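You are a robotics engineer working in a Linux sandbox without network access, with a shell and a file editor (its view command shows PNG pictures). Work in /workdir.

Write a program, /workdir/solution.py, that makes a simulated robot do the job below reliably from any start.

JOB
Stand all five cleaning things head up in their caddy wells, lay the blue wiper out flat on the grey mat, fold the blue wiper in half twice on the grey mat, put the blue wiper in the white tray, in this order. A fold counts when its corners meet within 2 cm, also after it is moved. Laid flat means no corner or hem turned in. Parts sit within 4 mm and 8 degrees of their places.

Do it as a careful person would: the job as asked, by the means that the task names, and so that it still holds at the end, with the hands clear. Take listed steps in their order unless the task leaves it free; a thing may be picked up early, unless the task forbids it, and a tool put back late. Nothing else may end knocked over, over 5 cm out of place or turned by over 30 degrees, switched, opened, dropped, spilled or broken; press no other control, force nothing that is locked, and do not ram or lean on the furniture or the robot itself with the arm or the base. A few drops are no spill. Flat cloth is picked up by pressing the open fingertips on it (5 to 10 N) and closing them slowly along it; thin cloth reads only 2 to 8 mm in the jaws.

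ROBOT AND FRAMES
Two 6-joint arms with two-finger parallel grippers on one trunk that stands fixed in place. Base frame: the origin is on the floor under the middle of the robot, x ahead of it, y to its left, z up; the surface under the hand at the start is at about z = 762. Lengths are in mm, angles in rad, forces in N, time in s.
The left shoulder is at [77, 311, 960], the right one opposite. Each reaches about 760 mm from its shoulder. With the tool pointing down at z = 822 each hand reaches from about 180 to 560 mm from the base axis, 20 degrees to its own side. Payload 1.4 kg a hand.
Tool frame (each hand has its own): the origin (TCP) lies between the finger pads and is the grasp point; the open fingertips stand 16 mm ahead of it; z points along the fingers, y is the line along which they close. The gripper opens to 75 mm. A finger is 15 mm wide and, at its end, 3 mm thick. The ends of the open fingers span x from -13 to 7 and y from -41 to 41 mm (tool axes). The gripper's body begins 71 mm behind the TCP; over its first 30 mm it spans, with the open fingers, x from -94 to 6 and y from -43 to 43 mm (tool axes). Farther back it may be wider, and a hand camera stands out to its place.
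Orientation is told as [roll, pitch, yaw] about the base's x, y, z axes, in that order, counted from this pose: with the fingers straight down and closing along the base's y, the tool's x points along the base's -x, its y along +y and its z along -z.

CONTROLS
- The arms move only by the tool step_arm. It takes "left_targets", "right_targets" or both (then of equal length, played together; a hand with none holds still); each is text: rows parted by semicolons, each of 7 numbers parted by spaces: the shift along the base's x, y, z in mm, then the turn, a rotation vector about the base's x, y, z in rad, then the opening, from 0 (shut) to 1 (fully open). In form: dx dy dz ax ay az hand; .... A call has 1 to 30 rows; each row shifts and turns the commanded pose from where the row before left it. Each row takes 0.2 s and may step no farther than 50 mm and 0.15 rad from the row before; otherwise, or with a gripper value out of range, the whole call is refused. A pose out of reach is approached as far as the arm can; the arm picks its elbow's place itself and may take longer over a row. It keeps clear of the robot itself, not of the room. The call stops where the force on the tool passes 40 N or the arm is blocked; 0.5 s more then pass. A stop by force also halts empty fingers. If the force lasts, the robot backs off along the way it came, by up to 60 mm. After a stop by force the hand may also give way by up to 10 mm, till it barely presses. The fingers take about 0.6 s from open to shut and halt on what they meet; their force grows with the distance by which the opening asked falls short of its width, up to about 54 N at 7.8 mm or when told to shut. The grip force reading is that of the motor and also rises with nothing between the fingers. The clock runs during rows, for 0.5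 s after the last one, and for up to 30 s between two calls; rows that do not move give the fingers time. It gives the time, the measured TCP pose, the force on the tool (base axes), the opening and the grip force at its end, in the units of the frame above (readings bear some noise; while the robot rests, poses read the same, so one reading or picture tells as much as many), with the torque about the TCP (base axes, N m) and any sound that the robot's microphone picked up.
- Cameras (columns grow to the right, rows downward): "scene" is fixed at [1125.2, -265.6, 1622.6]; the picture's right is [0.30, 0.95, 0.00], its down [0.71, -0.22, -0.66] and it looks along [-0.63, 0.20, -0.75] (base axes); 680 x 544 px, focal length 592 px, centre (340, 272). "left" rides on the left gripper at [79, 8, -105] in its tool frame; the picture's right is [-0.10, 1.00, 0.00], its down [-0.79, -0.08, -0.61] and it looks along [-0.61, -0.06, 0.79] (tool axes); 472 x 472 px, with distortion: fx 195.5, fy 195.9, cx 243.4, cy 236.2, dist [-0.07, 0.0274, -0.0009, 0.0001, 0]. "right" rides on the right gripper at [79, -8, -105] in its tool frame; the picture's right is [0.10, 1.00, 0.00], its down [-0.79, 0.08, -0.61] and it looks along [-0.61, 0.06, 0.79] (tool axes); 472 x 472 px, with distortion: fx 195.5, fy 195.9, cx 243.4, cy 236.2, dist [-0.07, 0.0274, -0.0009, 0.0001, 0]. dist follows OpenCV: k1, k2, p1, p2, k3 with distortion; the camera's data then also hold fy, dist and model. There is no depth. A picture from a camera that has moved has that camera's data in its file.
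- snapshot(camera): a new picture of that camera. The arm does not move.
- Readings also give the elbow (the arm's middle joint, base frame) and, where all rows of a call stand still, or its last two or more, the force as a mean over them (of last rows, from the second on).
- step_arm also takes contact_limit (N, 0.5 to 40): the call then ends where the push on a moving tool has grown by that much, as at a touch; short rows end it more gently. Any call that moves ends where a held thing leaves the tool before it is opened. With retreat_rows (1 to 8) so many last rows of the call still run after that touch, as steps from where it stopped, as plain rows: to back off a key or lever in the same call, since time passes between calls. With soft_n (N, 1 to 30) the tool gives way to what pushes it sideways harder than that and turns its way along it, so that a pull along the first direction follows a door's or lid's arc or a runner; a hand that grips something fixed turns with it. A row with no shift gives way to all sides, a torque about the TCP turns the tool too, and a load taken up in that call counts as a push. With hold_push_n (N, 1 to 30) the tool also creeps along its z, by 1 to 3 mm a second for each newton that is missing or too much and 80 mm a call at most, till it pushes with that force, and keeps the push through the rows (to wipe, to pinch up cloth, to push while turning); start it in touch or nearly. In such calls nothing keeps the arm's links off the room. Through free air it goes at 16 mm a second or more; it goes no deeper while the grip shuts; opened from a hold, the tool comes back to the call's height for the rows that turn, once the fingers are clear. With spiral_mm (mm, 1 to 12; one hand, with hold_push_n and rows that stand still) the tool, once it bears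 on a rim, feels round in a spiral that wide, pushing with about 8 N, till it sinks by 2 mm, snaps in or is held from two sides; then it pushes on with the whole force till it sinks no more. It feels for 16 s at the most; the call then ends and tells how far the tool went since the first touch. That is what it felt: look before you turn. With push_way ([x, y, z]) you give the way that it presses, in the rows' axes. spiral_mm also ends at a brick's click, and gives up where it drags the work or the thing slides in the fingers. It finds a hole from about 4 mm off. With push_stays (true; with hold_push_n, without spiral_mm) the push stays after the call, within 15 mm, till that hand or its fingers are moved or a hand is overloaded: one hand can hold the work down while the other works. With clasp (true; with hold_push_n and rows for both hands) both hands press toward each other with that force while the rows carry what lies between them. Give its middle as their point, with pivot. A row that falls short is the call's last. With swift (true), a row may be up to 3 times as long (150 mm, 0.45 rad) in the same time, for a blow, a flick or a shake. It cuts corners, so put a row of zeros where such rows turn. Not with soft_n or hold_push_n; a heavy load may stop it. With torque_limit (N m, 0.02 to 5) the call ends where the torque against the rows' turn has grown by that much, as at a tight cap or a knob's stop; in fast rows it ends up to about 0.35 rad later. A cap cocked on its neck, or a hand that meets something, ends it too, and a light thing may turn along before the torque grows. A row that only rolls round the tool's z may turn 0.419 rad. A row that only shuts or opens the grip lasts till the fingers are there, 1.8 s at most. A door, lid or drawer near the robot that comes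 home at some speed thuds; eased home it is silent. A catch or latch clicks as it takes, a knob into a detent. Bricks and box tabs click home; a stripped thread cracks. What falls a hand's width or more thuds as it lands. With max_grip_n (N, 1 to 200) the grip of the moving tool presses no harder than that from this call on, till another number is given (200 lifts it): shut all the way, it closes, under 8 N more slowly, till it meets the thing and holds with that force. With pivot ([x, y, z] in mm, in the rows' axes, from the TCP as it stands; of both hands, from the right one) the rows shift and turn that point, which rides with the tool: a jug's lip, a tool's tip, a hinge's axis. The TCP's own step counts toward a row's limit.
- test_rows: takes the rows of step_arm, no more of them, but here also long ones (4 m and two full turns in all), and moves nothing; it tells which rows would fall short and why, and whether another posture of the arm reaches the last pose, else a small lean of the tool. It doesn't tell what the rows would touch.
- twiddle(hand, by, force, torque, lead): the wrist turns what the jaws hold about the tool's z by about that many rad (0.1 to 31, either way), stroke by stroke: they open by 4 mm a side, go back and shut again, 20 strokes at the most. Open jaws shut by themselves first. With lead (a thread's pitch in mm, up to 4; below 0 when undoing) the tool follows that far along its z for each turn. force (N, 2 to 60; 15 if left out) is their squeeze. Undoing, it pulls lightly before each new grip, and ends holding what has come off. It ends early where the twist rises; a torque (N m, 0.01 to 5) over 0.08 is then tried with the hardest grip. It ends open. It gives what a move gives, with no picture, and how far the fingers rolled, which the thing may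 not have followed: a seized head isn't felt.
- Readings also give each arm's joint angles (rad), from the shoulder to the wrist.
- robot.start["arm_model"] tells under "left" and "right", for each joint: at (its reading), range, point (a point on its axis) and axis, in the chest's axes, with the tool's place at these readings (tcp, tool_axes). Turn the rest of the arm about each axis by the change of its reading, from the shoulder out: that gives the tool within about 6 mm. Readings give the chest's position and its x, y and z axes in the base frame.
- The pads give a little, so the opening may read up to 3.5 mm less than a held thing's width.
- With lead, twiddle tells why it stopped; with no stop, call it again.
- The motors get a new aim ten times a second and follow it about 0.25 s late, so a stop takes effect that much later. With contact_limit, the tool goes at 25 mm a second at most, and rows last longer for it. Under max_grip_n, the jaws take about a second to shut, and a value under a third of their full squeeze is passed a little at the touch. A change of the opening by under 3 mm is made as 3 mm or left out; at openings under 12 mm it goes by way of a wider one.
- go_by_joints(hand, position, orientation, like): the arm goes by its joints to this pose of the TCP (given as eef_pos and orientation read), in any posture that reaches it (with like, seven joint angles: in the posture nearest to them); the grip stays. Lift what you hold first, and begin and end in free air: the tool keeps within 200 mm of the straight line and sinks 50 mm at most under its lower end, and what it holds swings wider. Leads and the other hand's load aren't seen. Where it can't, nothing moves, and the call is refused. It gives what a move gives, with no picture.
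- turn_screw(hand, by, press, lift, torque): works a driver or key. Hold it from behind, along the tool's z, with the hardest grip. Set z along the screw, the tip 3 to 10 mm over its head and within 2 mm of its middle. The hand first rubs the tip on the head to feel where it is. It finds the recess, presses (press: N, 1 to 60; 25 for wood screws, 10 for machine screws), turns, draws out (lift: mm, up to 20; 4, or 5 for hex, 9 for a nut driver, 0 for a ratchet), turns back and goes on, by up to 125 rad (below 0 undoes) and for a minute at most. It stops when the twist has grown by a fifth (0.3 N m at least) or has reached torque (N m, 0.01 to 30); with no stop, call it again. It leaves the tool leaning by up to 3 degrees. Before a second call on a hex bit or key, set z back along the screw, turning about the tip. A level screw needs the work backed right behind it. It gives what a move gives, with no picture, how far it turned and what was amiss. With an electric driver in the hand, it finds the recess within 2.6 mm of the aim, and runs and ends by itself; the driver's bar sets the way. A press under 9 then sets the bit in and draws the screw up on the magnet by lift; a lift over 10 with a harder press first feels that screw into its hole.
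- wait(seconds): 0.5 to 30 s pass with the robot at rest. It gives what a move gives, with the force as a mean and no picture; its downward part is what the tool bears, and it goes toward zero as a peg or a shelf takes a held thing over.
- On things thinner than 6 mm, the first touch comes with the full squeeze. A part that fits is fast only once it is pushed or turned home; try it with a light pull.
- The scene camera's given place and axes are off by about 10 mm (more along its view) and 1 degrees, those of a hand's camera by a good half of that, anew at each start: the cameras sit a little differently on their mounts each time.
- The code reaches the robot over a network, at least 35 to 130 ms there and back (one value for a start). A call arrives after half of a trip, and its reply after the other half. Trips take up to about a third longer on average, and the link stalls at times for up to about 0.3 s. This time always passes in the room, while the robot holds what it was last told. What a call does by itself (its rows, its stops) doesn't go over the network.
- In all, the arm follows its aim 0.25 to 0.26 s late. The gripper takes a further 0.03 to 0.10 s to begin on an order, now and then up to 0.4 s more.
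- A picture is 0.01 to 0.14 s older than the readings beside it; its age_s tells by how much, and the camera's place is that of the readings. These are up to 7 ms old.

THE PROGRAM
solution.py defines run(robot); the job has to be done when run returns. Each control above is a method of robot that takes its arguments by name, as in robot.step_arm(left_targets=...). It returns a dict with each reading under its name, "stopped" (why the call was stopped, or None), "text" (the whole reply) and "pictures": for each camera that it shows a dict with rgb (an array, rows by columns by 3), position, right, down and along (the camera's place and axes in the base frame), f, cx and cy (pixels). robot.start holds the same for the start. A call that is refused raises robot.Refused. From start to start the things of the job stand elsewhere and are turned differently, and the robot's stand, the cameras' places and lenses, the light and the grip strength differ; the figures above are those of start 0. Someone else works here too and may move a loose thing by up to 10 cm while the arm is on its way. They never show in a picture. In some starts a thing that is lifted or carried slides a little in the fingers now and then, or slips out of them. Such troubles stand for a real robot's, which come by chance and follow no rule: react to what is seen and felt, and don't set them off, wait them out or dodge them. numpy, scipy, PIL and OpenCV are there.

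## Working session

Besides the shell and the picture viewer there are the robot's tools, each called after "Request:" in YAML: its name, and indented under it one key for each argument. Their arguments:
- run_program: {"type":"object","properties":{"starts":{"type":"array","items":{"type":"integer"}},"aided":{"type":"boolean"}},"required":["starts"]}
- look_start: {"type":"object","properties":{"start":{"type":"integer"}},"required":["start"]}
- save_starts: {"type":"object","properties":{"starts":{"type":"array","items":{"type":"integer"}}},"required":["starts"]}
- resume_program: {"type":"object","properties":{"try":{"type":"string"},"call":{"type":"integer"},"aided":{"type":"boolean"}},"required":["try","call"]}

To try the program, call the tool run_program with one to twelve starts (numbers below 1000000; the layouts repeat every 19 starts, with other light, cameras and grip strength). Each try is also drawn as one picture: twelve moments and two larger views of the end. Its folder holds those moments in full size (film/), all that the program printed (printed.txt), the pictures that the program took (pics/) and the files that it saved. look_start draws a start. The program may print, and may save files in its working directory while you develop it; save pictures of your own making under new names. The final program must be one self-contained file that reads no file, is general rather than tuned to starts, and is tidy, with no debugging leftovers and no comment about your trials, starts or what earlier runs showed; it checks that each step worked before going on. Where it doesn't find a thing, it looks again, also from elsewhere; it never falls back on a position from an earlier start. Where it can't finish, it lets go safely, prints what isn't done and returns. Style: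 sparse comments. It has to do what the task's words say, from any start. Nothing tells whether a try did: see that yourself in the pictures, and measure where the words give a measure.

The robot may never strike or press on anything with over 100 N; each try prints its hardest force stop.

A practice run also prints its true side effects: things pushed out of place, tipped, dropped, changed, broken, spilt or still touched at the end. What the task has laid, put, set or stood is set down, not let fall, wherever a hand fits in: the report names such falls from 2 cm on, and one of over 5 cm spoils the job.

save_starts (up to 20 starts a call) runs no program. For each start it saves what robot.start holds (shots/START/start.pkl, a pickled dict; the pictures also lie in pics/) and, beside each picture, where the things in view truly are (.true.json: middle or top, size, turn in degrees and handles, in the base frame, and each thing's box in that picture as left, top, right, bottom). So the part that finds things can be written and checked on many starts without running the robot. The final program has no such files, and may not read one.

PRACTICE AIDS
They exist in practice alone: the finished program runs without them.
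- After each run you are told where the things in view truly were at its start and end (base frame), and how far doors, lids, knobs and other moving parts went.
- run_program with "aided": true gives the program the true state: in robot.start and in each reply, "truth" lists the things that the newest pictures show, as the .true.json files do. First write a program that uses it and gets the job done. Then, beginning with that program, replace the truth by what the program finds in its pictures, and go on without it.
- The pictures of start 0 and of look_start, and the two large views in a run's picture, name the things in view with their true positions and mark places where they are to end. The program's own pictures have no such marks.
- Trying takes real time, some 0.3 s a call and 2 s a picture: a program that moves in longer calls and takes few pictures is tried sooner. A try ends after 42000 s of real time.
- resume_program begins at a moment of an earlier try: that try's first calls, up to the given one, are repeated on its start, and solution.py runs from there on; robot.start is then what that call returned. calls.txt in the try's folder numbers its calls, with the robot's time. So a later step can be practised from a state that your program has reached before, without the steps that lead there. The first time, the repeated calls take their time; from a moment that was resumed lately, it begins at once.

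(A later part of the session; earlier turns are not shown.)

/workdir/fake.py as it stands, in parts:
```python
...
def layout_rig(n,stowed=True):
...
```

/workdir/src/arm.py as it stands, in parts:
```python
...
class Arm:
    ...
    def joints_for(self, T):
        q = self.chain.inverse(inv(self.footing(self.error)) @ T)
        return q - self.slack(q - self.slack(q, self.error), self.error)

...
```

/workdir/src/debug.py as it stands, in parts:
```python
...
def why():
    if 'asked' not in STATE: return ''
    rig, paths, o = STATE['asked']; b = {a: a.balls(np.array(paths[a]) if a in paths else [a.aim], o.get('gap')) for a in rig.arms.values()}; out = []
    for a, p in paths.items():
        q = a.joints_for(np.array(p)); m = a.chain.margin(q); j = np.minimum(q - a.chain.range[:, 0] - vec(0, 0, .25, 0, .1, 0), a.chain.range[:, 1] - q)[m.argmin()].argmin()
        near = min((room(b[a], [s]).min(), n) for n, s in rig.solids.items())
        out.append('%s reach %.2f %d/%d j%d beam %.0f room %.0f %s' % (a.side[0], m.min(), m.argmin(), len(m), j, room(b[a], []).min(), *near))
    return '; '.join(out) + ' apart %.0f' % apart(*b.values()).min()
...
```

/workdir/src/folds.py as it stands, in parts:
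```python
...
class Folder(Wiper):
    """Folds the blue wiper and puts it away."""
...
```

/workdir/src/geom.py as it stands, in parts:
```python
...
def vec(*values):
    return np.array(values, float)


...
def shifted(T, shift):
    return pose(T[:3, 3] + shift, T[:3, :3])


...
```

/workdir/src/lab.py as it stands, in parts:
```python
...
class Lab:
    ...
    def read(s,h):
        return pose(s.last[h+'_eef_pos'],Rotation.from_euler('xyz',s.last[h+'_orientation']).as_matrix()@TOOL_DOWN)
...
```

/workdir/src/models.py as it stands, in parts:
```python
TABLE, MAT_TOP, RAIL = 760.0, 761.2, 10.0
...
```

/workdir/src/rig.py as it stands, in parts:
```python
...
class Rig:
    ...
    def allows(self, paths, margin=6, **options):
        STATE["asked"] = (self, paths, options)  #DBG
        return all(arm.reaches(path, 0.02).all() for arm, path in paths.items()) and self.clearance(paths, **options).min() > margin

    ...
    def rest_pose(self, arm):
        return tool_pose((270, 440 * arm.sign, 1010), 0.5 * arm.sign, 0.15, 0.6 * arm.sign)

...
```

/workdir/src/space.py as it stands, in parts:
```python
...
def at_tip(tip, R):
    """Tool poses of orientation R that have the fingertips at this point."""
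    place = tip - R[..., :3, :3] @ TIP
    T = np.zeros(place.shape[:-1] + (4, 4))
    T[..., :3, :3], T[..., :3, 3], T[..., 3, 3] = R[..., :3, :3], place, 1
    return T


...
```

```bash
cd /workdir && cat src/main.py src/debug.py exp_lib.py; cat m.sh b.sh; cat src/geom.py
```

```text
def prepare(rig):
    """Finds the mat and the tray, and measures both arms against the mat."""
    if not rig.find_mat():
        rig.park()
        if not rig.find_mat():
            raise Trouble("the grey mat isn't in sight")
    rig.park(rig.left)
    for arm in (rig.right, rig.left):
        rig.calibrate(arm)
        e = arm.error; log(arm.side, len(arm.sightings), len(arm.tips), np.degrees(e[:6]), e[6:9], np.degrees(e[9:12]), e[12:15], np.degrees(e[15:18]))  #DBG
        rig.park(arm)
    locate_tray(rig)
    checkpoint(rig, "cal")  #DBG


def work(rig, undone):
    """Does the job, striking each step off the list once the pictures show it done."""
    if not RESUME: prepare(rig)  #DBG
    if "stage" not in STATE.get("more", {}): left = Stower(rig).stow_all(); log("LEFT", left); seats(rig)  #DBG
    else: left = []  #DBG
    """  #DBG
    prepare(rig)
    left = Stower(rig).stow_all()
    """  #DBG
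    if left:
        raise Trouble("not in the caddy: " + ", ".join(left))
    del undone[0]
    folder = Folder(rig)
    folder.__dict__.update(STATE.get("more", {}))  #DBG
    try:
        folder.finish()
    finally:
        del undone[:folder.stage]


def run(robot):
    undone = ["standing the cleaning things in their wells", "laying the blue wiper out flat", "the first fold",
              "the second fold", "putting the blue wiper in the tray"]
    rig, STATE["more"] = restore(robot) if RESUME else (Rig(Spy(robot)), {})  #DBG
    """  #DBG
    rig = Rig(robot)
    """  #DBG
    try:
        work(rig, undone)
    except (Trouble, robot.Refused) as trouble:
        print(f"Stopped: {trouble}.")
        log("TROUBLE END", trouble, why())  #DBG
        with suppress(Trouble, robot.Refused):
            rig.park()
    except Exception: import traceback; log(traceback.format_exc()[-700:]); print("EXCEPTION")  #DBG
    log("NOTE END", len(undone)); dump(rig)  #DBG
    print("Not done: " + "; ".join(undone) + "." if undone else "The job is done.")
import pickle, os, base64, zlib
np.set_printoptions(precision=1, suppress=True, linewidth=200)
LOG = []
STATE = {}
def log(*a):
    with open("dbg.txt", "a") as f:
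        print("[%.0f #%d]" % (STATE["rig"].reply.get("t", 0), STATE["rig"].robot.n) if "rig" in STATE else "", *a, file=f)
class Spy:
    def __init__(s, robot):
        s.r = robot; s.start = robot.start; s.Refused = robot.Refused; s.truth = robot.start.get("truth"); s.n = 0
    def __getattr__(s, name):
        f = getattr(s.r, name)
        def call(**k):
            r = f(**k); s.n += 1
            if name == "snapshot": s.truth = r.get("truth")
            return r
        return call
def record(rig, view, picture):
    STATE["rig"] = rig
    view.number = rig.robot.n
    LOG.append(dict(n=rig.robot.n, cam=view.name, view=view, lens={k: v for k, v in picture.items() if k != "rgb"}, gain=rig.gains[view.name].copy(),
                    truth=rig.robot.truth, tools={s: a.pose for s, a in rig.arms.items()}, gaps={s: a.gap for s, a in rig.arms.items()},
                    joints={s: a.joints for s, a in rig.arms.items()}, t=rig.reply.get("t"), tag=STATE.get("tag")))
    for e in LOG[-12:-11]:
        if "view" in e: e["pose"] = e.pop("view").pose
def dump(rig, **more):
    out = [{**{k: v for k, v in e.items() if k != "view"}, **({"pose": e["view"].pose} if "view" in e else {})} for e in LOG]
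    arms = {s: dict(error=a.error, doubt=a.doubt, mount=a.mount, tips=[t[:2] for t in a.tips], sightings=a.sightings) for s, a in rig.arms.items()}
    start = {k: v for k, v in rig.robot.start.items() if k != "pictures"}
    pickle.dump(dict(log=out, arms=arms, mat=rig.mat.pose if rig.mat else None, scene=rig.scene_pose, start=start, gains=rig.gains, **more), open("log.pkl", "wb"))
def truth(rig, name):
    return next((t for t in rig.robot.truth or [] if name in t["name"]), None)
def checkpoint(rig, name, **more):
    """Saves what a resumed run needs."""
    st = STATE.get("start") or rig.robot.start
    start = {k: v for k, v in st.items() if k not in ("pictures", "text")}
    start["pictures"] = {c: {**p, "rgb": np.zeros((4, 4, 3), np.uint8)} for c, p in st["pictures"].items()}
    arms = {s: dict(error=a.error, doubt=a.doubt, sightings=a.sightings, tips=[t[:2] for t in a.tips], opening=a.opening, command=a.command) for s, a in rig.arms.items()}
    pickle.dump(dict(n=rig.robot.n, t=rig.reply.get('t', 0), start=start, arms=arms, mat=rig.mat.pose, scene=rig.scene_pose, gains=rig.gains, solids={n: b.pose for n, b in rig.solids.items()}, more=more), open(f"cp_{rig.robot.n:04d}_{name}.pkl", "wb"))
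def restore(robot):
    Ds = [pickle.loads(zlib.decompress(base64.b64decode(r))) for r in RESUME]
    D = min(Ds, key=lambda D: sum(norm(np.array(D['start']['arm_model'][s]['tcp']) * 0 + D['arms'][s]['command'][:3, 3] - robot.start[s + '_eef_pos']) for s in SIDES) + 10 * abs(D.get('t', 0) - robot.start['t']))
    spy = Spy(robot); now = spy.start; spy.start = STATE["start"] = D["start"]; spy.n = D["n"]
    rig = Rig(spy); STATE["rig"] = rig
    rig.mat, rig.scene_pose, rig.gains = Body(MAT, D["mat"]), D["scene"], D["gains"]
    rig.solids = {n: Body({**SHAPES, 'caddy': CADDY, 'tray': TRAY, 'rest': REST}[n], T) for n, T in D.get('solids', {}).items()}
    rig.note(now)
    for s, a in rig.arms.items():
        a.__dict__.update(D["arms"][s]); v = View(D["start"]["pictures"][s]); a.tips = [(*t, v.pixels) for t in a.tips]
    return rig, D["more"]
def fixed(rig, p):
    c = np.array(next(t for t in rig.robot.start['truth'] if t['name'] == 'grey mat')['top']); c[2] = MAT_TOP
    return apply(rig.mat.pose @ inv(pose(c)), p)
def own_corners(rig):
    t = truth(rig, 'blue wiper')
    return t and fixed(rig, np.array(t['own_corners']))
def report(w):
    t = truth(w.rig, 'blue wiper'); S = w.sheet
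    if not t: return log('SURVEY area %.2f' % (S.area / SIDE ** 2), np.hstack(S.misfit(SIDE, SIDE)).round())
    c = STATE['own'] = own_corners(w.rig); d = np.linalg.norm(c[:, None] - c, axis=2); q = S.quad()
    log('SURVEY open', t['lies_open'], 'area %.2f' % (S.area / SIDE ** 2), 'misfit', np.hstack(S.misfit(SIDE, SIDE)).round(), 'quad', np.linalg.norm(q - np.roll(q, 1, 0), axis=1).round(),
        'D', d[np.triu_indices(4, 1)].round(), 'z', (c[:, 2] - MAT_TOP).round(), 'top', t['top_z'])
def miss_of(w):
    if 'own' not in STATE: return ''
    return np.linalg.norm(w.sheet.quad()[:, None] - STATE['own'], axis=2).min(1).round()
def pairs(w, tag):
    c = own_corners(w.rig)
    if c is None: return log('PAIRS', tag, 'unseen')
    d = np.linalg.norm(c[:, None] - c, axis=2)[np.triu_indices(4, 1)]; e = np.linalg.norm((c[:, None] - c)[..., :2], axis=2)[np.triu_indices(4, 1)]
    log('PAIRS', tag, d[d < 100].round(), 'xy', e[d < 100].round(), 'rel', (c - vec(*c[0, :2], MAT_TOP)).round().astype(int).tolist())
def judge(w, what, *points):
    LOG[-1].setdefault('marks', []).extend(points)
    if 'own' in STATE:
        d = np.linalg.norm((np.array(points)[:, None] - STATE['own'])[..., :2], axis=2); log('CHOICE', what, d.argmin(1), d.min(1).round())
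def why():
    if 'asked' not in STATE: return ''
    rig, paths, o = STATE['asked']; b = {a: a.balls(np.array(paths[a]) if a in paths else [a.aim], o.get('gap')) for a in rig.arms.values()}; out = []
    for a, p in paths.items():
        q = a.joints_for(np.array(p)); m = a.chain.margin(q); j = np.minimum(q - a.chain.range[:, 0] - vec(0, 0, .25, 0, .1, 0), a.chain.range[:, 1] - q)[m.argmin()].argmin()
        near = min((room(b[a], [s]).min(), n) for n, s in rig.solids.items())
        out.append('%s reach %.2f %d/%d j%d beam %.0f room %.0f %s' % (a.side[0], m.min(), m.argmin(), len(m), j, room(b[a], []).min(), *near))
    return '; '.join(out) + ' apart %.0f' % apart(*b.values()).min()
RESUME = None
def compare(rig, tag, name, b, *more):
    t = truth(rig, name)
    if b is None: return log(tag, name, 'NONE')
    LOG[-1].setdefault('bodies', {})[name] = b.pose
    d = '' if not t else '%s tilt %.0f/%.0f' % (apply(b.pose, t['size'][2] / 2 * Z) - fixed(rig, np.array(t['centre'])), np.degrees(np.arccos(b.pose[2, 2])), t['tilt'])
    log(tag, name.split()[-1][:3], 's%.2f f%.0f u%.2f' % (b.share, b.found, b.support), d, *more)
def seats(rig):
    T = {}
    for e in LOG[-6:]: T.update({t['name']: t for t in e['truth'] or []})
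    if 'cleaning caddy' not in T: return
    c = T['cleaning caddy']; C = pose(c['centre'], rot(np.radians(c['yaw']) * Z)); out = []
    for n in SHAPES:
        t = next((t for k, t in T.items() if n in k), None)
        out.append(n.split()[1][:3] + (' ?' if not t else ' %s t%.0f' % ((apply(inv(C), t['centre']) - vec(WELLS[n][0], 0, t['size'][2] / 2 - 18)).round().astype(int).tolist(), t['tilt'])))
    log('SEATS', *out)
def trace(rig, arm, rows, o):
    with open('trace.txt', 'a') as f:
        q = arm.chain.inverse(arm.command)
        print('#%d %.1f %s n%d' % (rig.robot.n, rig.reply['t'], arm.side[0], len(rows)), 'd', np.sum(rows, 0)[:3], 'lag', (arm.command - arm.reading)[:3, 3], 'q', np.degrees(q - arm.joints).round(2).tolist(), 'F', arm.force, o or '', rig.reply['stopped'] or '', file=f)
def true_solids(rig):
    for t in rig.robot.start['truth']:
        n={'cleaning caddy':'caddy','white tray':'tray','cleaning gel bottle':'gel bottle'}.get(t['name'],t['name'])
        sh={**SHAPES,'caddy':CADDY,'tray':TRAY}.get(n)
        if n=='wiper tray': rig.solids['tray']=Body(TRAY,pose(fixed(rig,vec(*t['top'][:2],TABLE)),rot(np.radians(t['yaw'])*Z)))
        elif sh and n!='tray':
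            R=rot(np.radians(t['yaw'])*Z)
            if t['tilt']>45: R=R@rot(np.pi/2*X)
            rig.solids[n]=Body(sh,pose(fixed(rig,np.array(t['centre']))-R[:,2]*t['size'][2]/2,R))
def setup(robot):
    if RESUME:
        rig,STATE['more']=restore(robot)
        if 'caddy' not in rig.solids: true_solids(rig)
        return rig
    rig=Rig(Spy(robot)); rig.find_mat(); true_solids(rig); STATE['more']={}
    rig.park(rig.left)
    for arm in (rig.right,rig.left):
        rig.calibrate(arm); e=arm.error
        log(arm.side,len(arm.sightings),len(arm.tips),np.degrees(e[:6]),e[6:9],np.degrees(e[9:12]),e[12:15],np.degrees(e[15:18]))
        rig.park(arm)
    checkpoint(rig,'cal')
    return rig
def run(robot):
    import traceback
    rig=setup(robot)
    try: main(rig)
    except Exception: log(traceback.format_exc()[-700:]); print('EXCEPTION')
    dump(rig)
#!/bin/bash
# m.sh [final | checkpoints...] builds the real program (dev build unless final)
python3 /workdir/build.py /workdir/src/main.py "$@"
#!/bin/bash
# b.sh "a.py b.py" [checkpoint glob]
cat /workdir/exp_lib.py $1 > /tmp/main.py; python3 /workdir/build.py /tmp/main.py "${@:2}"
import functools
import itertools
from collections import namedtuple
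from contextlib import suppress

import cv2
import numpy as np
from scipy import ndimage, optimize
from scipy.spatial.transform import Rotation

X, Y, Z = np.eye(3)
TOOL_DOWN = np.diag([-1.0, 1.0, -1.0])
SIDES = ("left", "right")


def vec(*values):
    return np.array(values, float)


def norm(v):
    return float(np.linalg.norm(v))


def unit(v):
    v = np.asarray(v, float)
    return v / np.maximum(np.linalg.norm(v, axis=-1, keepdims=True), 1e-9)


def rot(rotvec):
    return cv2.Rodrigues(np.asarray(rotvec, float))[0]


def rotvec(R):
    return Rotation.from_matrix(R[:3, :3]).as_rotvec()


def wrap(angle, period=2 * np.pi):
    return (angle + period / 2) % period - period / 2


def heading(angle):
    return vec(np.cos(angle), np.sin(angle), 0)


def bearing(v):
    return float(np.arctan2(v[1], v[0]))


def pose(p=(0, 0, 0), R=None):
    T = np.eye(4)
    T[:3, 3] = p
    if R is not None:
        T[:3, :3] = R
    return T


def inv(T):
    return pose(-T[:3, :3].T @ T[:3, 3], T[:3, :3].T)


def apply(T, points):
    return np.asarray(points, float) @ T[:3, :3].T + T[:3, 3]


def shifted(T, shift):
    return pose(T[:3, 3] + shift, T[:3, :3])


def nudged(T, twist):
    """T shifted by twist[:3] and turned about its own origin by twist[3:]."""
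    return pose(T[:3, 3] + twist[:3], rot(twist[3:]) @ T[:3, :3])


def twist_between(A, B):
    return np.r_[B[:3, 3] - A[:3, 3], rotvec(B[:3, :3] @ A[:3, :3].T)]


def tool_pose(p, yaw=0.0, lean=0.0, way=0.0):
    """Fingers down, turned by yaw, then leaned so that they point toward the heading `way`."""
    return pose(p, rot(lean * np.cross(heading(way), Z)) @ rot(yaw * Z) @ TOOL_DOWN)
```

```bash
cd /workdir && cat cv.py; cat fake.py; grep -n "TABLE\b.*=\|TRAY" src/models.py; ls runs | grep -E "^08[2-9]"; cat runs/086_*/dbg.txt | cut -c1-220; python3 -c "import mujoco" ; which gcc cc g++ clang
```

```text
# cv.py ncols size run_start:lo-hi[/tag,tag] ... : upright crops of hand views / scene crops round the cloth, with true corners
exec(open('dev.py').read())
nc,S=int(sys.argv[1]),int(sys.argv[2]); ims=[]
for a in sys.argv[3:]:
    a,_,tags=a.partition('/'); r,rg=a.split(':'); r=r.replace('_','_start'); D=load_run('runs/'+r)
    rgs=[list(map(int,x.split('-'))) for x in rg.split(',')]
    for e in D['log']:
        if not any(x[0]<=e['n']<=x[-1] for x in rgs) or tags and e['tag'] not in tags.split(','): continue
        v=view_of(e); t=tdict(e['truth'] or []).get('blue wiper'); im=np.clip(v.raw*v.image.mean((0,1))/v.raw.mean((0,1))*1.15,0,255).astype(np.uint8)
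        c=fixed_of(D,np.array(t['own_corners'])) if t else np.zeros((0,3)); px=v.project(c)
        if e['cam']=='scene':
            m=ndimage.label(v.map('wiper')>.6)[0]; m=m==1+np.bincount(m.ravel())[1:].argmax(); ys,xs=np.nonzero(m)
            h=max(np.ptp(xs),np.ptp(ys))//2+14; o=vec((xs.min()+xs.max())//2-h,(ys.min()+ys.max())//2-h); w=2*h
        else:
            w=int(os.environ.get('W',260)); o=vec(243-w//2,215-w*.6)
        s=S/w; A=np.array([[s,0,-o[0]*s],[0,s,-o[1]*s]])
        if e['cam']!='scene': A=np.array([[-1,0,S],[0,-1,S]])@np.r_[A,[[0,0,1]]]
        im=cv2.warpAffine(im,A,(S,S),flags=cv2.INTER_CUBIC)
        for k,p in enumerate(px): dots(im,A@np.r_[p,1],[(255,0,0),(0,255,0),(255,255,0),(255,0,255)][k],r=2)
        text(im,f"{r[9:]} #{e['n']} {e['tag']}"); ims.append(im)
save('a',grid(ims,nc))
exec(open('dev.py').read())
class Fake:
    """kinematic stand-in"""
    class Refused(Exception): pass
    def __init__(s,start):
        s.start=start; s.n=0; s.truth=None; s.t=0; s.state={k:v for k,v in start.items() if k.startswith(('left','right'))}
        s.T={a:pose(start[a+'_eef_pos'],Rotation.from_euler('xyz',start[a+'_orientation']).as_matrix()@TOOL_DOWN) for a in SIDES}; s.gap={a:75 for a in SIDES}; s.taut=None
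    def reply(s):
        s.n+=1; r=dict(s.state,stopped=None,t=s.t)
        T=dict(s.T)
        if max(s.gap.values())<3 and s.taut:
            d=T['left'][:3,3]-T['right'][:3,3]; e=max(0,norm(d)-s.taut)*unit(d)/2; T={'left':shifted(T['left'],-e),'right':shifted(T['right'],e)}
        for a in SIDES:
            r[a+'_eef_pos']=T[a][:3,3]; r[a+'_orientation']=Rotation.from_matrix(T[a][:3,:3]@TOOL_DOWN).as_euler('xyz'); r[a+'_finger_gap']=s.gap[a]
        return r
    def step_arm(s,**k):
        for a in SIDES:
            if a+'_targets' in k:
                rows=[np.array(r.split(),float) for r in k[a+'_targets'].split(';')]
                for r in rows:
                    assert norm(r[:3])<=50 and norm(r[3:6])<=0.15 and 0<=r[6]<=1
                    s.T[a]=nudged(s.T[a],r[:6]); s.gap[a]=max(2,75*r[6])
        s.t+=0.2*len(rows)+0.5; return s.reply()
    def wait(s,seconds): return s.reply()
    def snapshot(s,camera):
        p=s.start['pictures'][camera]; return dict(pictures={camera:{**p,'rgb':np.zeros((8,8,3),np.uint8)}})
def log(*a): print(*a)
def record(*a): pass
def checkpoint(*a,**k): pass
def judge(*a): pass
def report(*a): pass
def fake_rig(cp):
    D=pickle.load(open(cp,'rb')); f=Fake(D['start']); rig=Rig(f); rig.mat,rig.scene_pose,rig.gains=Body(MAT,D['mat']),D['scene'],D['gains']
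    rig.solids={n:Body({**SHAPES,'caddy':CADDY,'tray':TRAY}[n],T) for n,T in D['solids'].items()}
    for s,a in rig.arms.items(): a.__dict__.update(D['arms'][s]); f.T[s]=a.command
    rig.note(f.reply()); return rig,D
def logged_sheet(run,n):
    return Sheet(view_of(next(e for e in load_run(run)['log'] if e['n']==n)))
Sheet.refine=lambda *a:None
Rig.learn=lambda *a:None
def poly(pts):
    S=Sheet.__new__(Sheet); S.z=MAT_TOP
    m=np.zeros(S.GRID.shape[:2],np.uint8); cv2.fillPoly(m,[np.int32((np.array(pts)[:,:2]-S.GRID[0,0,:2])[:,::-1]/S.CELL)],1); S.blue=np.float32(m); S.trace(); return S
def rect(c,a,b): return poly([c+vec(i*a/2,j*b/2,0) for i,j in ((1,1),(1,-1),(-1,-1),(-1,1))])
def layout_rig(n,stowed=True):
    start=pickle.load(open(f'shots/{n}/start.pkl','rb')); T={}
    for f in glob.glob(f'shots/{n}/pics/*.true.json'): T.update(tdict(json.load(open(f))['things']))
    f=Fake(start); rig=Rig(f); rig.note(f.reply()); rig.T=T
    rig.mat=Body(MAT,pose(vec(*T['grey mat']['top'][:2],MAT_TOP))); t=T['wiper tray']
    rig.solids['tray']=Body(TRAY,pose(vec(*t['top'][:2],TABLE),rot(np.radians(t['yaw'])*Z)))
    C=rig.solids['caddy']=Body(CADDY,truth_pose(T['cleaning caddy']))
    for k,sh in SHAPES.items(): rig.solids[k]=Body(sh,C.pose@pose((WELLS[k][0],0,4)) if stowed else truth_pose(T[k]))
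    return rig
1:TABLE, MAT_TOP, RAIL = 760.0, 761.2, 10.0
36:TRAY = Shape([(0, 25, (109, 109), (110, 110), "tray")], step=8, hollow=Shape([(-50, 80, (102, 102), (102, 102), None)]))
082_start7
083_start7
084_start7
085_start7
086_start7
087_start7
088_start7
089_start7
[303 #196] SURVEY open 0.26 area 0.26 misfit [149.   4.   3.   4.   6.   3.] quad [149. 149. 145. 145.] D [ 1. 10. 10.  9. 10.  9.] z [ 4.  5. 14. 12.] top 780.0
[303 #196] PAIRS quarter [ 1. 10. 10.  9. 10.  9.] xy [1. 3. 6. 2. 7. 9.] rel [[0, 0, 4], [0, 1, 5], [0, 3, 14], [1, -6, 12]]
[312 #203] NOTE under [  6.7 -13.5   2.7] [-1.1 -5.9  5.1]
[315 #205] NOTE under [-1.6 -1.6  1.6] [-0.1 -0.7  1.5]
[317 #208] GAP 1.4
[341 #225] SURVEY open 0.33 area 0.35 misfit [185.  17.  23.  11.   2.  20.] quad [290. 147. 221. 109.] D [247. 260.  24.  55. 266. 282.] z [7. 2. 8. 4.] top 810.0
[341 #225] PAIRS tray [24. 55.] xy [23. 55.] rel [[0, 0, 7], [-177, 172, 2], [-144, 216, 8], [4, -23, 4]]
[341 #225] NOTE sides [147. 221. 109. 290.] [143.  17.  23.  11.   2.  20.]which: no gcc in (/usr/local/sbin:/usr/local/bin:/usr/sbin:/usr/bin:/sbin:/bin)
which: no cc in (/usr/local/sbin:/usr/local/bin:/usr/sbin:/usr/bin:/sbin:/bin)
which: no g++ in (/usr/local/sbin:/usr/local/bin:/usr/sbin:/usr/bin:/sbin:/bin)
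which: no clang in (/usr/local/sbin:/usr/local/bin:/usr/sbin:/usr/bin:/sbin:/bin)
```

```bash
cd /workdir && python3 - <<'E'
import json,glob
for n in range(19):
    f=glob.glob(f'shots/{n}/**/*scene*.true.json',recursive=True)[0]
    d=json.load(open(f)); d=d if isinstance(d,list) else d.get('things',d)
    T={t['name']:t for t in d}
    m,t,c=T['grey mat'],T['wiper tray'],T['cleaning caddy']
    print(n,'mat',[round(v) for v in m['top'][:2]],m.get('yaw'),'tray',[round(v) for v in t['top']],t.get('yaw'),'caddy',[round(v) for v in c['centre'][:2]],c['yaw'])
print({k:v for k,v in T['blue wiper'].items()}); print(t)
E
```

```text
0 mat [455, -50] -90.0 tray [600, -375, 764] -90.0 caddy [390, 441] -166.0
1 mat [455, -100] -90.0 tray [635, -425, 764] -83.0 caddy [528, 207] 106.0
2 mat [405, -50] -90.0 tray [571, -380, 764] -95.0 caddy [511, 219] 111.0
3 mat [405, 50] -90.0 tray [628, -277, 764] -88.0 caddy [514, 508] 103.0
4 mat [505, 50] -90.0 tray [668, -266, 764] -86.0 caddy [582, 373] -88.0
5 mat [505, 0] -90.0 tray [650, -325, 764] -90.0 caddy [617, 363] 118.0
6 mat [405, 0] -90.0 tray [564, -329, 764] -85.0 caddy [584, 328] 80.0
7 mat [405, 100] -90.0 tray [618, -209, 764] -77.0 caddy [527, 471] -147.0
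8 mat [455, 50] -90.0 tray [631, -288, 764] -89.0 caddy [611, 398] -58.0
9 mat [455, 100] -90.0 tray [611, -238, 764] -89.0 caddy [579, 476] 77.0
10 mat [455, 0] -90.0 tray [613, -331, 764] -87.0 caddy [661, 266] 94.0
11 mat [405, 0] -90.0 tray [629, -331, 764] -85.0 caddy [492, 382] 67.0
12 mat [405, 50] -90.0 tray [582, -269, 764] -82.0 caddy [523, 305] 11.0
13 mat [505, 0] -90.0 tray [698, -326, 764] -97.0 caddy [658, 316] -65.0
14 mat [405, 50] -90.0 tray [571, -282, 764] -89.0 caddy [557, 334] 179.0
15 mat [455, 50] -90.0 tray [669, -261, 764] -88.0 caddy [617, 395] 130.0
16 mat [505, -100] -90.0 tray [650, -425, 764] -90.0 caddy [650, 264] -40.0
17 mat [405, -50] -90.0 tray [588, -368, 764] -82.0 caddy [456, 339] 88.0
18 mat [455, -100] -90.0 tray [618, -421, 764] -95.0 caddy [602, 141] 5.0
{'name': 'blue wiper', 'centre': [324.0, -412.0, 777.0], 'corners': [[238.0, -376.0, 766.0], [263.0, -479.0, 793.0], [399.0, -466.0, 776.0], [417.0, -322.0, 761.0]], 'top_z': 820.0, 'own_corners': [[278.0, -359.0, 761.0], [263.0, -479.0, 793.0], [315.0, -481.0, 766.0], [412.0, -351.0, 761.0]], 'lies_open': 0.29, 'box': [220, 194, 298, 266]}
{'name': 'wiper tray', 'top': [618.0, -421.0, 764.0], 'size': [210.0, 210.0], 'yaw': -95.0}
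```

```bash
cd /workdir && W=330 python3 cv.py 4 330 086_7:196-225 && ls runs/086_start7/film | head -20
```

```text
00_303s.png
01_303s.png
02_303s.png
03_308s.png
04_321s.png
05_328s.png
06_328s.png
07_330s.png
08_332s.png
09_333s.png
10_341s.png
11_341s.png
```

View /workdir/v/a.png

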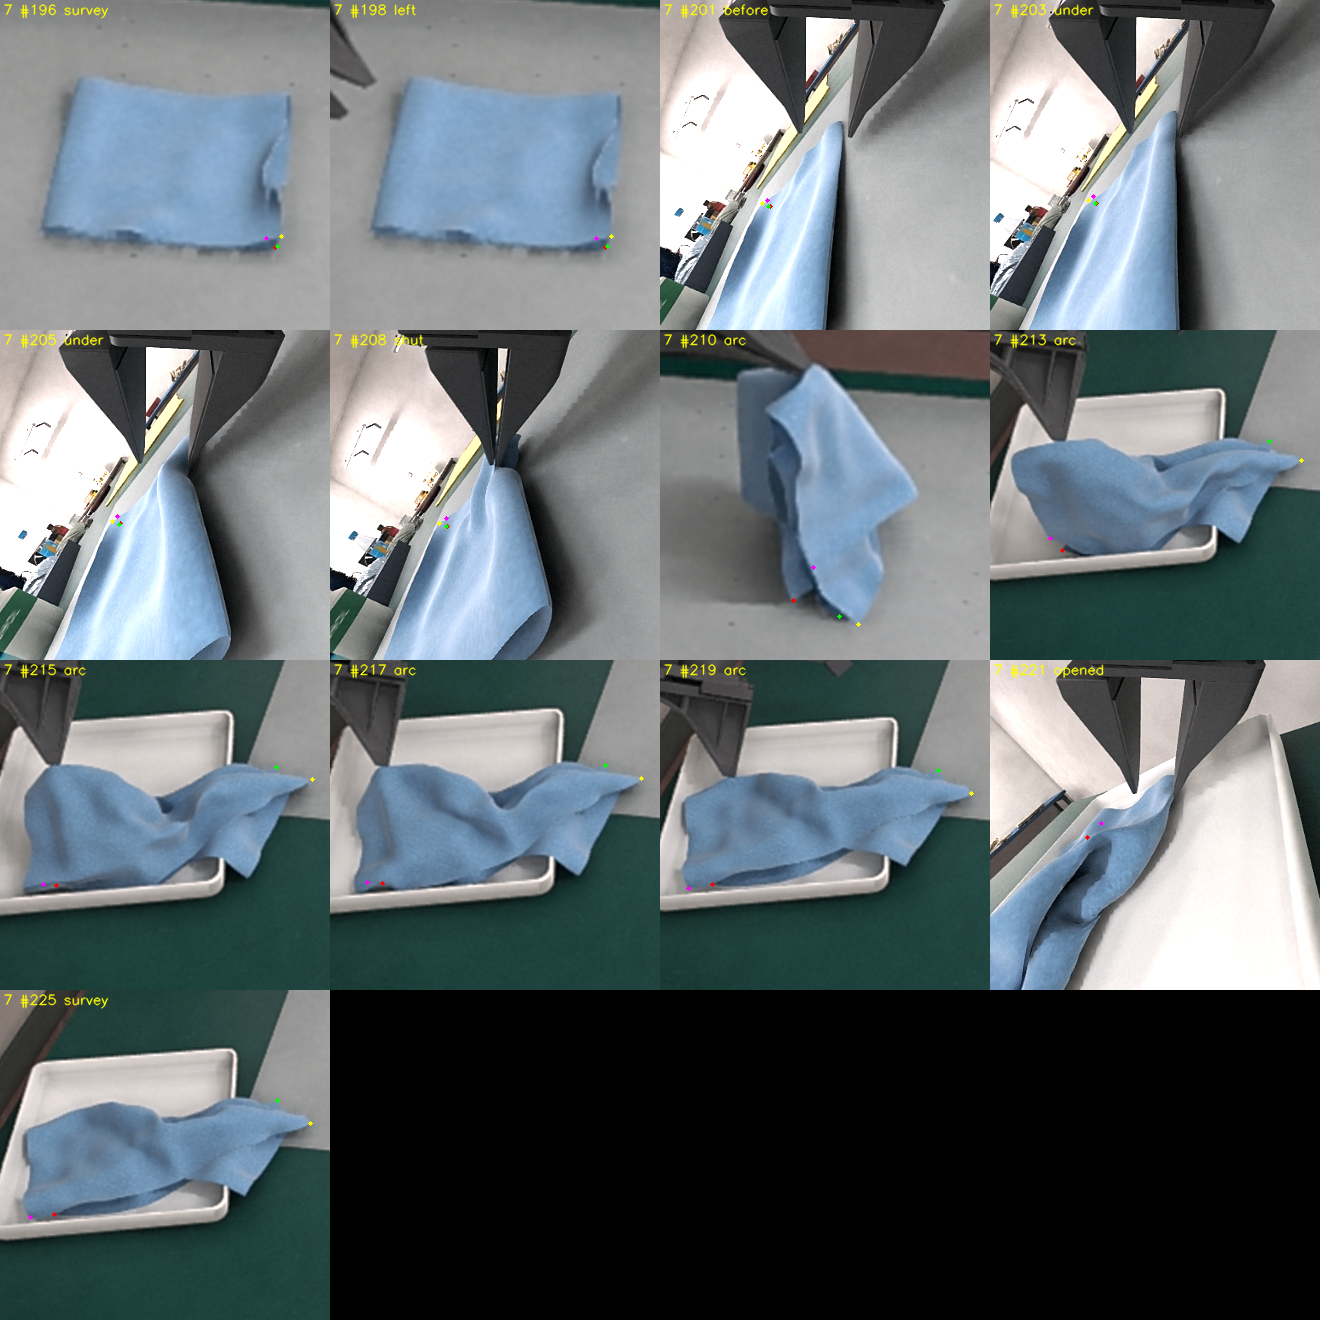

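```bash
cd /workdir && W=280 python3 cv.py 5 280 098_42:360-385/tent,before,under,shut,arc 098_39:323-348/tent,before,under,shut,arc 098_47:285-310/tent,before,under,shut,arc 098_41:283-307/tent,before,under,shut,arc
```

```text
(no output)
```

View /workdir/v/a.png

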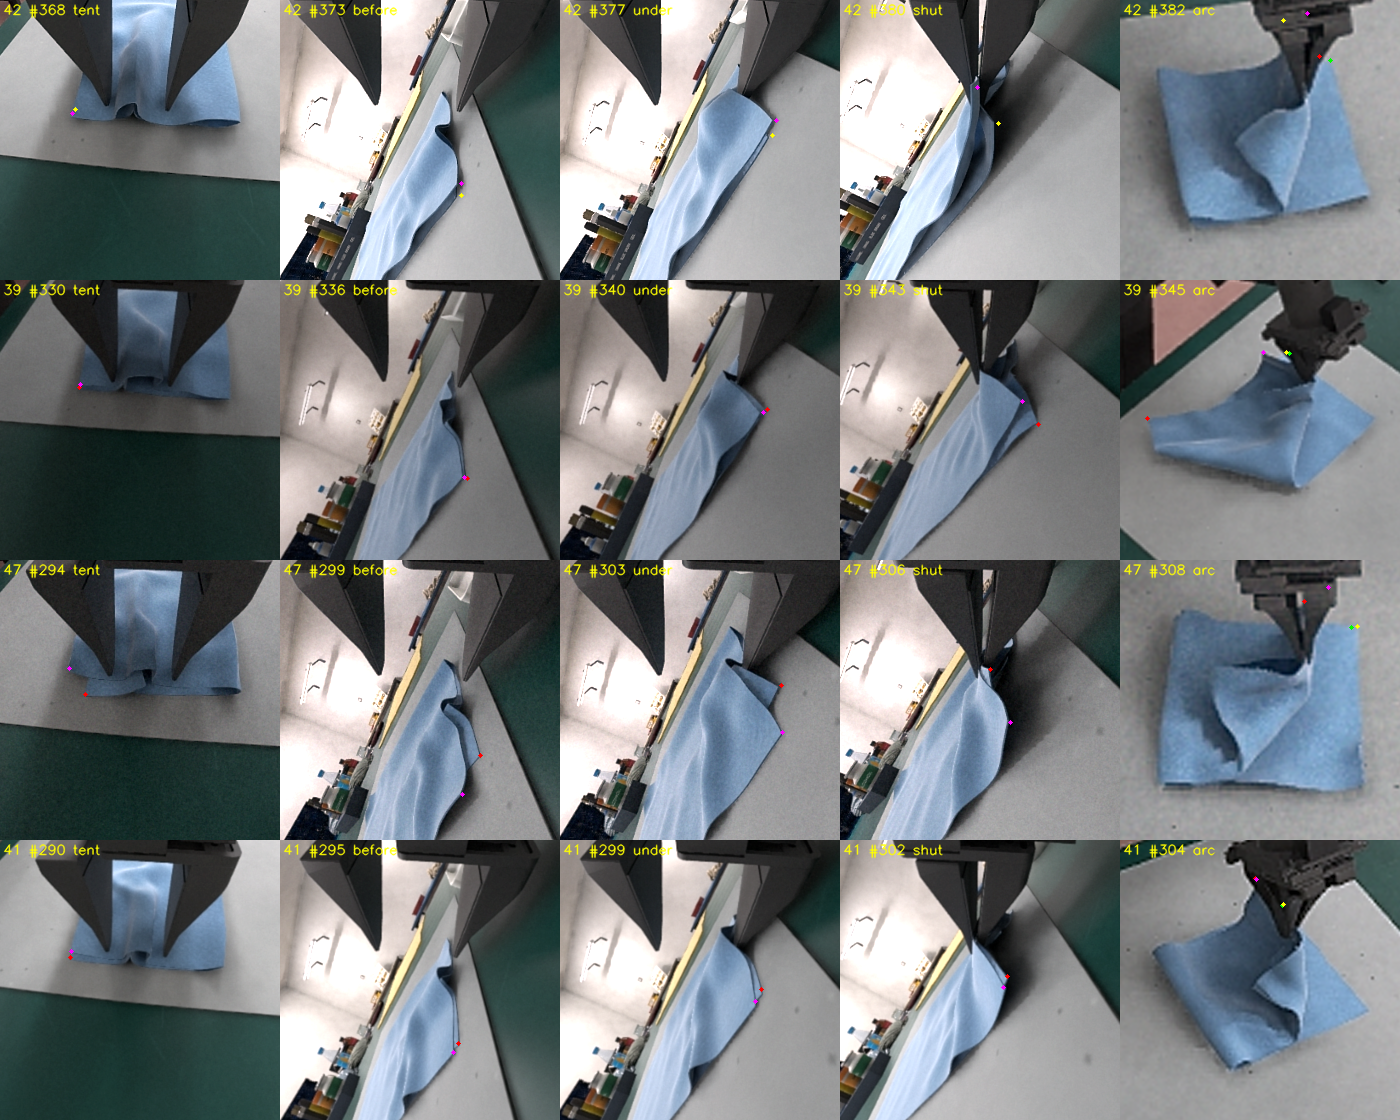

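```bash
cd /workdir
cat > k1.py <<'E'
exec(open('fake.py').read())
def trace(*a): pass
def blade(tip, ahead, way, pitch, roll=0.0, gap=0.0):
    z = ahead*np.cos(pitch) - Z*np.sin(pitch); up = ahead*np.sin(pitch) + Z*np.cos(pitch)
    x = way*np.cos(roll) - up*np.sin(roll)
    T = at_tip(tip, np.column_stack([x, np.cross(z, x), z]))
    return shifted(T, gap/2*T[:3,1]*np.sign(T[2,1]))
ARC=((0,3,.35,0),(15,40,.33,25),(50,85,.2,60),(105,105,.12,95),(170,95,.12,125),(220,60,.2,145),(250,22,.3,160),(285,30,.3,160))
for n in range(19):
    rig=layout_rig(n); F=Folder(rig); m=F.mat
    for a in rig.arms.values(): a.command=rig.rest_pose(a)
    out=[]
    for arm in (rig.right,rig.left):
        way=-arm.sign*Y
        for x in (400,420,440,460):
            ok=[]
            for dy in (-45,-30,-15,0,15,30,45):
                e=vec(x,m[1]+dy,MAT_TOP)-127*way
                w=[blade(e+d*X+2*Z,X,way,.35,0,56) for d in (-20,75)]
                p=[blade(e+75*X+r*way+z*Z,X,way,pt,np.radians(ro)) for r,z,pt,ro in ARC]
                t=[blade(e+254*way+d*X+2*Z,X,-way,.35,0,56) for d in (-20,75)]
                ok.append('w' if not rig.allows({arm:w},3,gap=56) else 'a' if not rig.allows({arm:p},3,gap=10) else 't' if not rig.allows({rig.right:t},3,gap=56) else '#')
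            out.append(''.join(ok))
        out.append('|')
    print('%2d'%n,m[:2].round(),*out)
E
python3 k1.py; grep -n BEAM src/models.py; cat src/kin.py
```

```text
 0 [455. -50.] wwwwwww wwwwwww wwwwwww wwwwwww | wwwwwww aaaawww aaaaaww aaaaaaw |
 1 [ 455. -100.] wwwwwww wwwwwww wwwwwww wwwwwww | wwwwwww wwaaaaa aaaaaaa aaaaaaa |
 2 [405. -50.] wwwwwww wwwwwww wwwwwww wwwwwww | wwwwwww aaaawww aaaaaww aaaawww |
 3 [405.  50.] wwwwwww wwwaaaa wwaaaaa waaaaaa | wwwwwww wwwwwww wwwwwww wwwwwww |
 4 [505.  50.] wwwwwww wwwaaaa wwaaaaa waaaaaa | wwwwwww wwwwwww wwwwwww wwwwwww |
 5 [505.   0.] wwwwwww wwwwwwa wwwwwaa wwwwaaa | wwwwwww awwwwww aawwwww aaawwww |
 6 [405.   0.] wwwwwww wwwwwwa wwwwwaa wwwwaaa | wwwwwww awwwwww aawwwww aaawwww |
 7 [405. 100.] wwwwwww aaaaaww aaaaaaa waaaaaa | wwwwwww wwwwwww wwwwwww wwwwwww |
 8 [455.  50.] wwwwwww wwwaaaa wwaaaaa waaaaaa | wwwwwww wwwwwww wwwwwww wwwwwww |
 9 [455. 100.] wwwwwww aaaaaww aaaaaaa aaaaaaa | wwwwwww wwwwwww wwwwwww wwwwwww |
10 [455.   0.] wwwwwww wwwwwwa wwwwwaa wwwwaaa | wwwwwww awwwwww aawwwww aaawwww |
11 [405.   0.] wwwwwww wwwwwwa wwwwwaa wwwwaaa | wwwwwww awwwwww aawwwww aawwwww |
12 [405.  50.] wwwwwww wwwaaaa wwwaaaa wwwwaaa | wwwwwww wwwwwww wwwwwww wwwwwww |
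13 [505.   0.] wwwwwww wwwwwwa wwwwwaa wwwwaaa | wwwwwww awwwwww aawwwww aaawwww |
14 [405.  50.] wwwwwww wwwaaaa wwaaaaa wwwwaaa | wwwwwww wwwwwww wwwwwww wwwwwww |
15 [455.  50.] wwwwwww wwwaaaa wwaaaaa waaaaaa | wwwwwww wwwwwww wwwwwww wwwwwww |
16 [ 505. -100.] wwwwwww wwwwwww wwwwwww wwwwwww | wwwwwww wwaaaaa aaaaaaa aaaaaaa |
17 [405. -50.] wwwwwww wwwwwww wwwwwww wwwwwww | wwwwwww aaaawww aaaaaww aaaaaaw |
18 [ 455. -100.] wwwwwww wwwwwww wwwwwww wwwwwww | wwwwwww wwaaaaa aaaaaaa aaaaaww |
38:BEAM = Body(Shape([(0, 62, (160, 434), (160, 434), None)]), pose((0, 0, 794)))
def turns(axis, angles):
    """Rotation matrices about one axis for an array of angles."""
    K = np.cross(np.eye(3), axis)
    angles = np.asarray(angles, float)[..., None, None]
    return np.eye(3) + np.sin(angles) * K + (1 - np.cos(angles)) * (K @ K)


class Chain:
    """Kinematics of an arm with a base turn, three parallel joints and two crossing wrist joints."""

    JOINTS = [0, 1, 3, 4, 5, 6]

    def __init__(self, start, side):
        model = start["arm_model"][side]
        chest = pose(start["chest position"])
        pick = lambda key: np.array(model[key], float)[self.JOINTS]
        self.at, self.range = pick("at"), pick("range")
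        self.point, self.axis = apply(chest, pick("point")), unit(pick("axis"))
        R = Rotation.from_matrix(np.array(model["tool_axes"], float).T).as_matrix()
        self.tool = chest @ pose(model["tcp"], R)
        self.base = self.point[0]
        self.outward = np.cross(self.axis[1], Z)
        wrist = self.point[4] + self.axis[4] * ((self.point[5] - self.point[4]) @ self.axis[4])
        self.wrist = apply(inv(self.tool), wrist)
        self.links = self.in_plane(np.array([*self.point[1:4], wrist]))

    def in_plane(self, points):
        """Height plus i times reach: a turn of the parallel joints is then a complex factor."""
        return points[..., 2] + 1j * ((points - self.base) @ self.outward)

    def frames(self, q):
        """Tool pose, joint points and joint axes for joint angles (..., 6)."""
        q = np.asarray(q, float)
        R, t = np.broadcast_to(np.eye(3), q.shape[:-1] + (3, 3)), np.zeros(3)
        points, axes = [], []
        for j in range(6):
            points.append(R @ self.point[j] + t)
            axes.append(R @ self.axis[j])
            R = R @ turns(self.axis[j], q[..., j] - self.at[j])
            t = points[j] - R @ self.point[j]
        T = np.zeros(q.shape[:-1] + (4, 4))
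        T[..., :3, :3], T[..., :3, 3], T[..., 3, 3] = R, t, 1
        return T @ self.tool, np.stack(points, -2), np.stack(axes, -2)

    def forward(self, q):
        return self.frames(q)[0]

    def inverse(self, T):
        """Joint angles (elbow up) for tool poses (..., 4, 4); beyond its reach the elbow's is far out of range."""
        R = T[..., :3, :3]
        wrist = R @ self.wrist + T[..., :3, 3] - self.base
        swing = wrap(np.arctan2(wrist[..., 1], wrist[..., 0]) - bearing(self.outward))
        M = turns(Z, -swing) @ R @ self.tool[:3, :3].T
        across, fifth, sixth = self.axis[1], self.axis[4], self.axis[5]
        aim = M @ sixth
        slope, level = across @ np.cross(fifth, sixth), across @ sixth
        sway = np.arcsin(np.clip(aim @ across * np.sign(slope), -1, 1)) - np.arctan(level / slope)
        flat = lambda v: v[..., 2] + 1j * (v @ self.outward)
        pitch = np.angle(flat(aim) / flat(turns(fifth, sway) @ sixth))
        spun = np.swapaxes(turns(across, pitch) @ turns(fifth, sway), -1, -2) @ M @ fifth
        roll = np.arctan2(spun @ np.cross(sixth, fifth), spun @ fifth)
        upper, fore, last = np.diff(self.links)
        span = (wrist[..., 2] + self.base[2] + 1j * np.hypot(wrist[..., 0], wrist[..., 1])
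                - last * np.exp(1j * pitch) - self.links[0])
        cosine = (np.abs(span) ** 2 - abs(upper) ** 2 - abs(fore) ** 2) / (2 * abs(upper) * abs(fore))
        elbow = np.arccos(np.clip(cosine, -1, 1)) - np.angle(fore / upper)
        shoulder = np.angle(span / (upper + fore * np.exp(1j * elbow)))
        q = self.at + np.stack([swing * self.axis[0, 2], shoulder, elbow - np.clip(cosine - 1, 0, 0.2) * 5,
                                pitch - shoulder - elbow, sway, roll], -1)
        middle = self.range.mean(1)
        return middle + wrap(q - middle)

    def margin(self, q):
        """How far the joints are from their ends; a nearly straight elbow counts as one."""
        low = self.range[:, 0] + vec(0, 0, 0.25, 0, 0.1, 0)
        high = self.range[:, 1] - vec(0, 0, 0, 0, 0.1, 0)
        return np.minimum(q - low, high - q).min(-1)

    def loads(self, q):
        """Rough gravity torques on the joints, N m."""
        T, points, axes = self.frames(q)
        hand = T[..., :3, :3] @ vec(-45, 0, -90) + T[..., :3, 3]
        centres = np.concatenate([(points[..., 1:5, :] + points[..., 2:6, :]) / 2, hand[..., None, :]], -2)
        weights = vec(11.8, 8.8, 4.4, 3.9, 6.9) * (np.arange(1, 6) >= np.arange(6)[:, None])
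        moments = weights @ centres - weights.sum(1)[:, None] * points
        return (np.cross(moments, -Z) * axes).sum(-1) / 1000
```

```bash
cd /workdir && cat > k2.py <<'E'
src=open('k1.py').read().split('for n in range(19)')[0]; exec(src)
for n in (0,1,5,7,12):
    rig=layout_rig(n); F=Folder(rig); m=F.mat
    for a in rig.arms.values(): a.command=rig.rest_pose(a)
    for arm in (rig.right,rig.left):
        way=-arm.sign*Y; x=440; dy=0
        e=vec(x,m[1]+dy,MAT_TOP)-127*way
        w=[blade(e+d*X+2*Z,X,way,.35,0,56) for d in (-20,75)]
        p=[blade(e+75*X+r*way+z*Z,X,way,pt,np.radians(ro)) for r,z,pt,ro in ARC]
        rig.allows({arm:w},3,gap=56); print(n,m[:2],why(), arm.joints_for(np.array(w)).round(1)[0])
        rig.allows({arm:p},3,gap=10); print('   ',why(), arm.joints_for(np.array(p)).round(1)[-1])
print(rig.right.chain.range, rig.right.chain.wrist, np.abs(np.diff(rig.right.chain.links)), rig.right.chain.base, rig.right.chain.links[0])
E
python3 k2.py
```

```text
0 [455. -50.] r reach -0.28 0/2 j3 beam 29 room 29 alcohol dispenser apart 399 [ 0.4  1.   2.8 -1.8  1.9  1.7]
    r reach 0.01 0/8 j3 beam 114 room 29 tray apart 214 [ 1.   1.2  1.2 -0.4  2.5 -0.8]
0 [455. -50.] l reach 0.11 0/2 j3 beam 29 room 29 alcohol dispenser apart 318 [ 0.7  0.8  2.6 -1.4  2.3  1.9]
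    l reach -1.05 7/8 j2 beam 114 room 21 tray apart 159 [ 1.1  1.7 -0.8  0.3  2.6 -0.7]
1 [ 455. -100.] r reach -0.39 0/2 j3 beam 29 room 29 alcohol dispenser apart 442 [ 0.1  1.   2.8 -1.9  1.7  1.6]
    r reach -0.04 0/8 j3 beam 114 room 31 caddy apart 238 [ 1.   1.1  1.5 -0.6  2.5 -0.8]
1 [ 455. -100.] l reach 0.10 0/2 j5 beam 29 room 29 alcohol dispenser apart 282 [ 0.9  0.8  2.5 -1.2  2.4  2. ]
    l reach -1.05 6/8 j2 beam 114 room 43 tray apart 144 [ 1.1  1.7 -0.8  0.3  2.6 -0.6]
5 [505.   0.] r reach -0.10 0/2 j3 beam 29 room 29 alcohol dispenser apart 358 [ 0.6  0.9  2.7 -1.6  2.1  1.8]
    r reach 0.11 0/8 j3 beam 114 room 77 tray apart 189 [ 1.1  1.4  0.8 -0.1  2.5 -0.7]
5 [505.   0.] l reach -0.10 0/2 j3 beam 29 room 29 alcohol dispenser apart 358 [ 0.6  0.9  2.7 -1.6  2.1  1.8]
    l reach 0.11 0/8 j3 beam 114 room 51 tray apart 189 [ 1.1  1.4  0.8 -0.1  2.5 -0.7]
7 [405. 100.] r reach 0.10 0/2 j5 beam 29 room 29 alcohol dispenser apart 282 [ 0.9  0.8  2.5 -1.2  2.4  2. ]
    r reach -1.05 6/8 j2 beam 114 room 30 tray apart 144 [ 1.1  1.7 -0.8  0.3  2.6 -0.6]
7 [405. 100.] l reach -0.39 0/2 j3 beam 29 room 29 alcohol dispenser apart 442 [ 0.1  1.   2.8 -1.9  1.7  1.6]
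    l reach -0.04 0/8 j3 beam 114 room 26 tray apart 238 [ 1.   1.1  1.5 -0.6  2.5 -0.8]
12 [405.  50.] r reach 0.11 0/2 j3 beam 29 room 10 tray apart 319 [ 0.7  0.8  2.6 -1.4  2.2  1.9]
    r reach -1.05 7/8 j2 beam 114 room -19 alcohol dispenser apart 159 [ 1.1  1.7 -0.8  0.3  2.6 -0.7]
12 [405.  50.] l reach -0.28 0/2 j3 beam 29 room -13 caddy apart 399 [ 0.4  1.   2.8 -1.8  1.9  1.7]
    l reach 0.01 0/8 j3 beam 114 room -14 caddy apart 214 [ 1.   1.2  1.2 -0.4  2.5 -0.8]
[[-2.58  3.02]
 [-1.54  2.06]
 [ 0.03  3.05]
 [-1.54  1.54]
 [ 0.03  3.11]
 [-2.06  2.06]] [ -44.04   -0.   -166.32] [264.06 252.23  74.01] [  59.9 -300.1  919. ] (959.9+19.944914159270013j)
```

```bash
cd /workdir && for f in runs/098_*/cp_*stage1.pkl runs/057_*/cp_*flat*.pkl; do python3 -c "
import pickle,sys;D=pickle.load(open('$f','rb'));print('$f',round(D['t']),list(D['solids'])[:3])"; done; ls runs/057_start7
```

```text
runs/098_start38/cp_0331_stage1.pkl 611 ['tray', 'caddy', 'rest']
runs/098_start39/cp_0297_stage1.pkl 546 ['tray', 'caddy', 'rest']
runs/098_start39/cp_0510_stage1.pkl 878 ['tray', 'caddy', 'rest']
runs/098_start41/cp_0259_stage1.pkl 457 ['tray', 'caddy', 'rest']
runs/098_start42/cp_0335_stage1.pkl 628 ['tray', 'caddy', 'rest']
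runs/098_start43/cp_0325_stage1.pkl 578 ['tray', 'caddy', 'rest']
runs/098_start47/cp_0260_stage1.pkl 480 ['tray', 'caddy', 'rest']
runs/098_start50/cp_0542_stage1.pkl 966 ['tray', 'caddy', 'rest']
runs/098_start56/cp_0300_stage1.pkl 582 ['tray', 'caddy', 'rest']
runs/098_start56/cp_0579_stage1.pkl 1057 ['tray', 'caddy', 'rest']
runs/057_start12/cp_0154_flat.pkl 248 ['caddy', 'alcohol dispenser', 'swab tube']
runs/057_start14/cp_0153_flat.pkl 245 ['caddy', 'alcohol dispenser', 'swab tube']
runs/057_start16/cp_0174_flat.pkl 274 ['caddy', 'alcohol dispenser', 'swab tube']
runs/057_start17/cp_0239_flat.pkl 389 ['caddy', 'alcohol dispenser', 'swab tube']
runs/057_start3/cp_0138_flat.pkl 224 ['caddy', 'alcohol dispenser', 'swab tube']
runs/057_start4/cp_0155_flat.pkl 245 ['caddy', 'alcohol dispenser', 'swab tube']
runs/057_start5/cp_0196_flat.pkl 296 ['caddy', 'alcohol dispenser', 'swab tube']
runs/057_start7/cp_0134_flat.pkl 220 ['caddy', 'alcohol dispenser', 'swab tube']
runs/057_start8/cp_0147_flat.pkl 237 ['caddy', 'alcohol dispenser', 'swab tube']
calls.txt
cp_0053_cal.pkl
cp_0054_spread.pkl
cp_0098_spread.pkl
cp_0126_spread.pkl
cp_0134_flat.pkl
cp_0159_half.pkl
cp_0177_quarter.pkl
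cp_0184_patted.pkl
dbg.txt
film.png
log.pkl
printed.txt
solution.py
```

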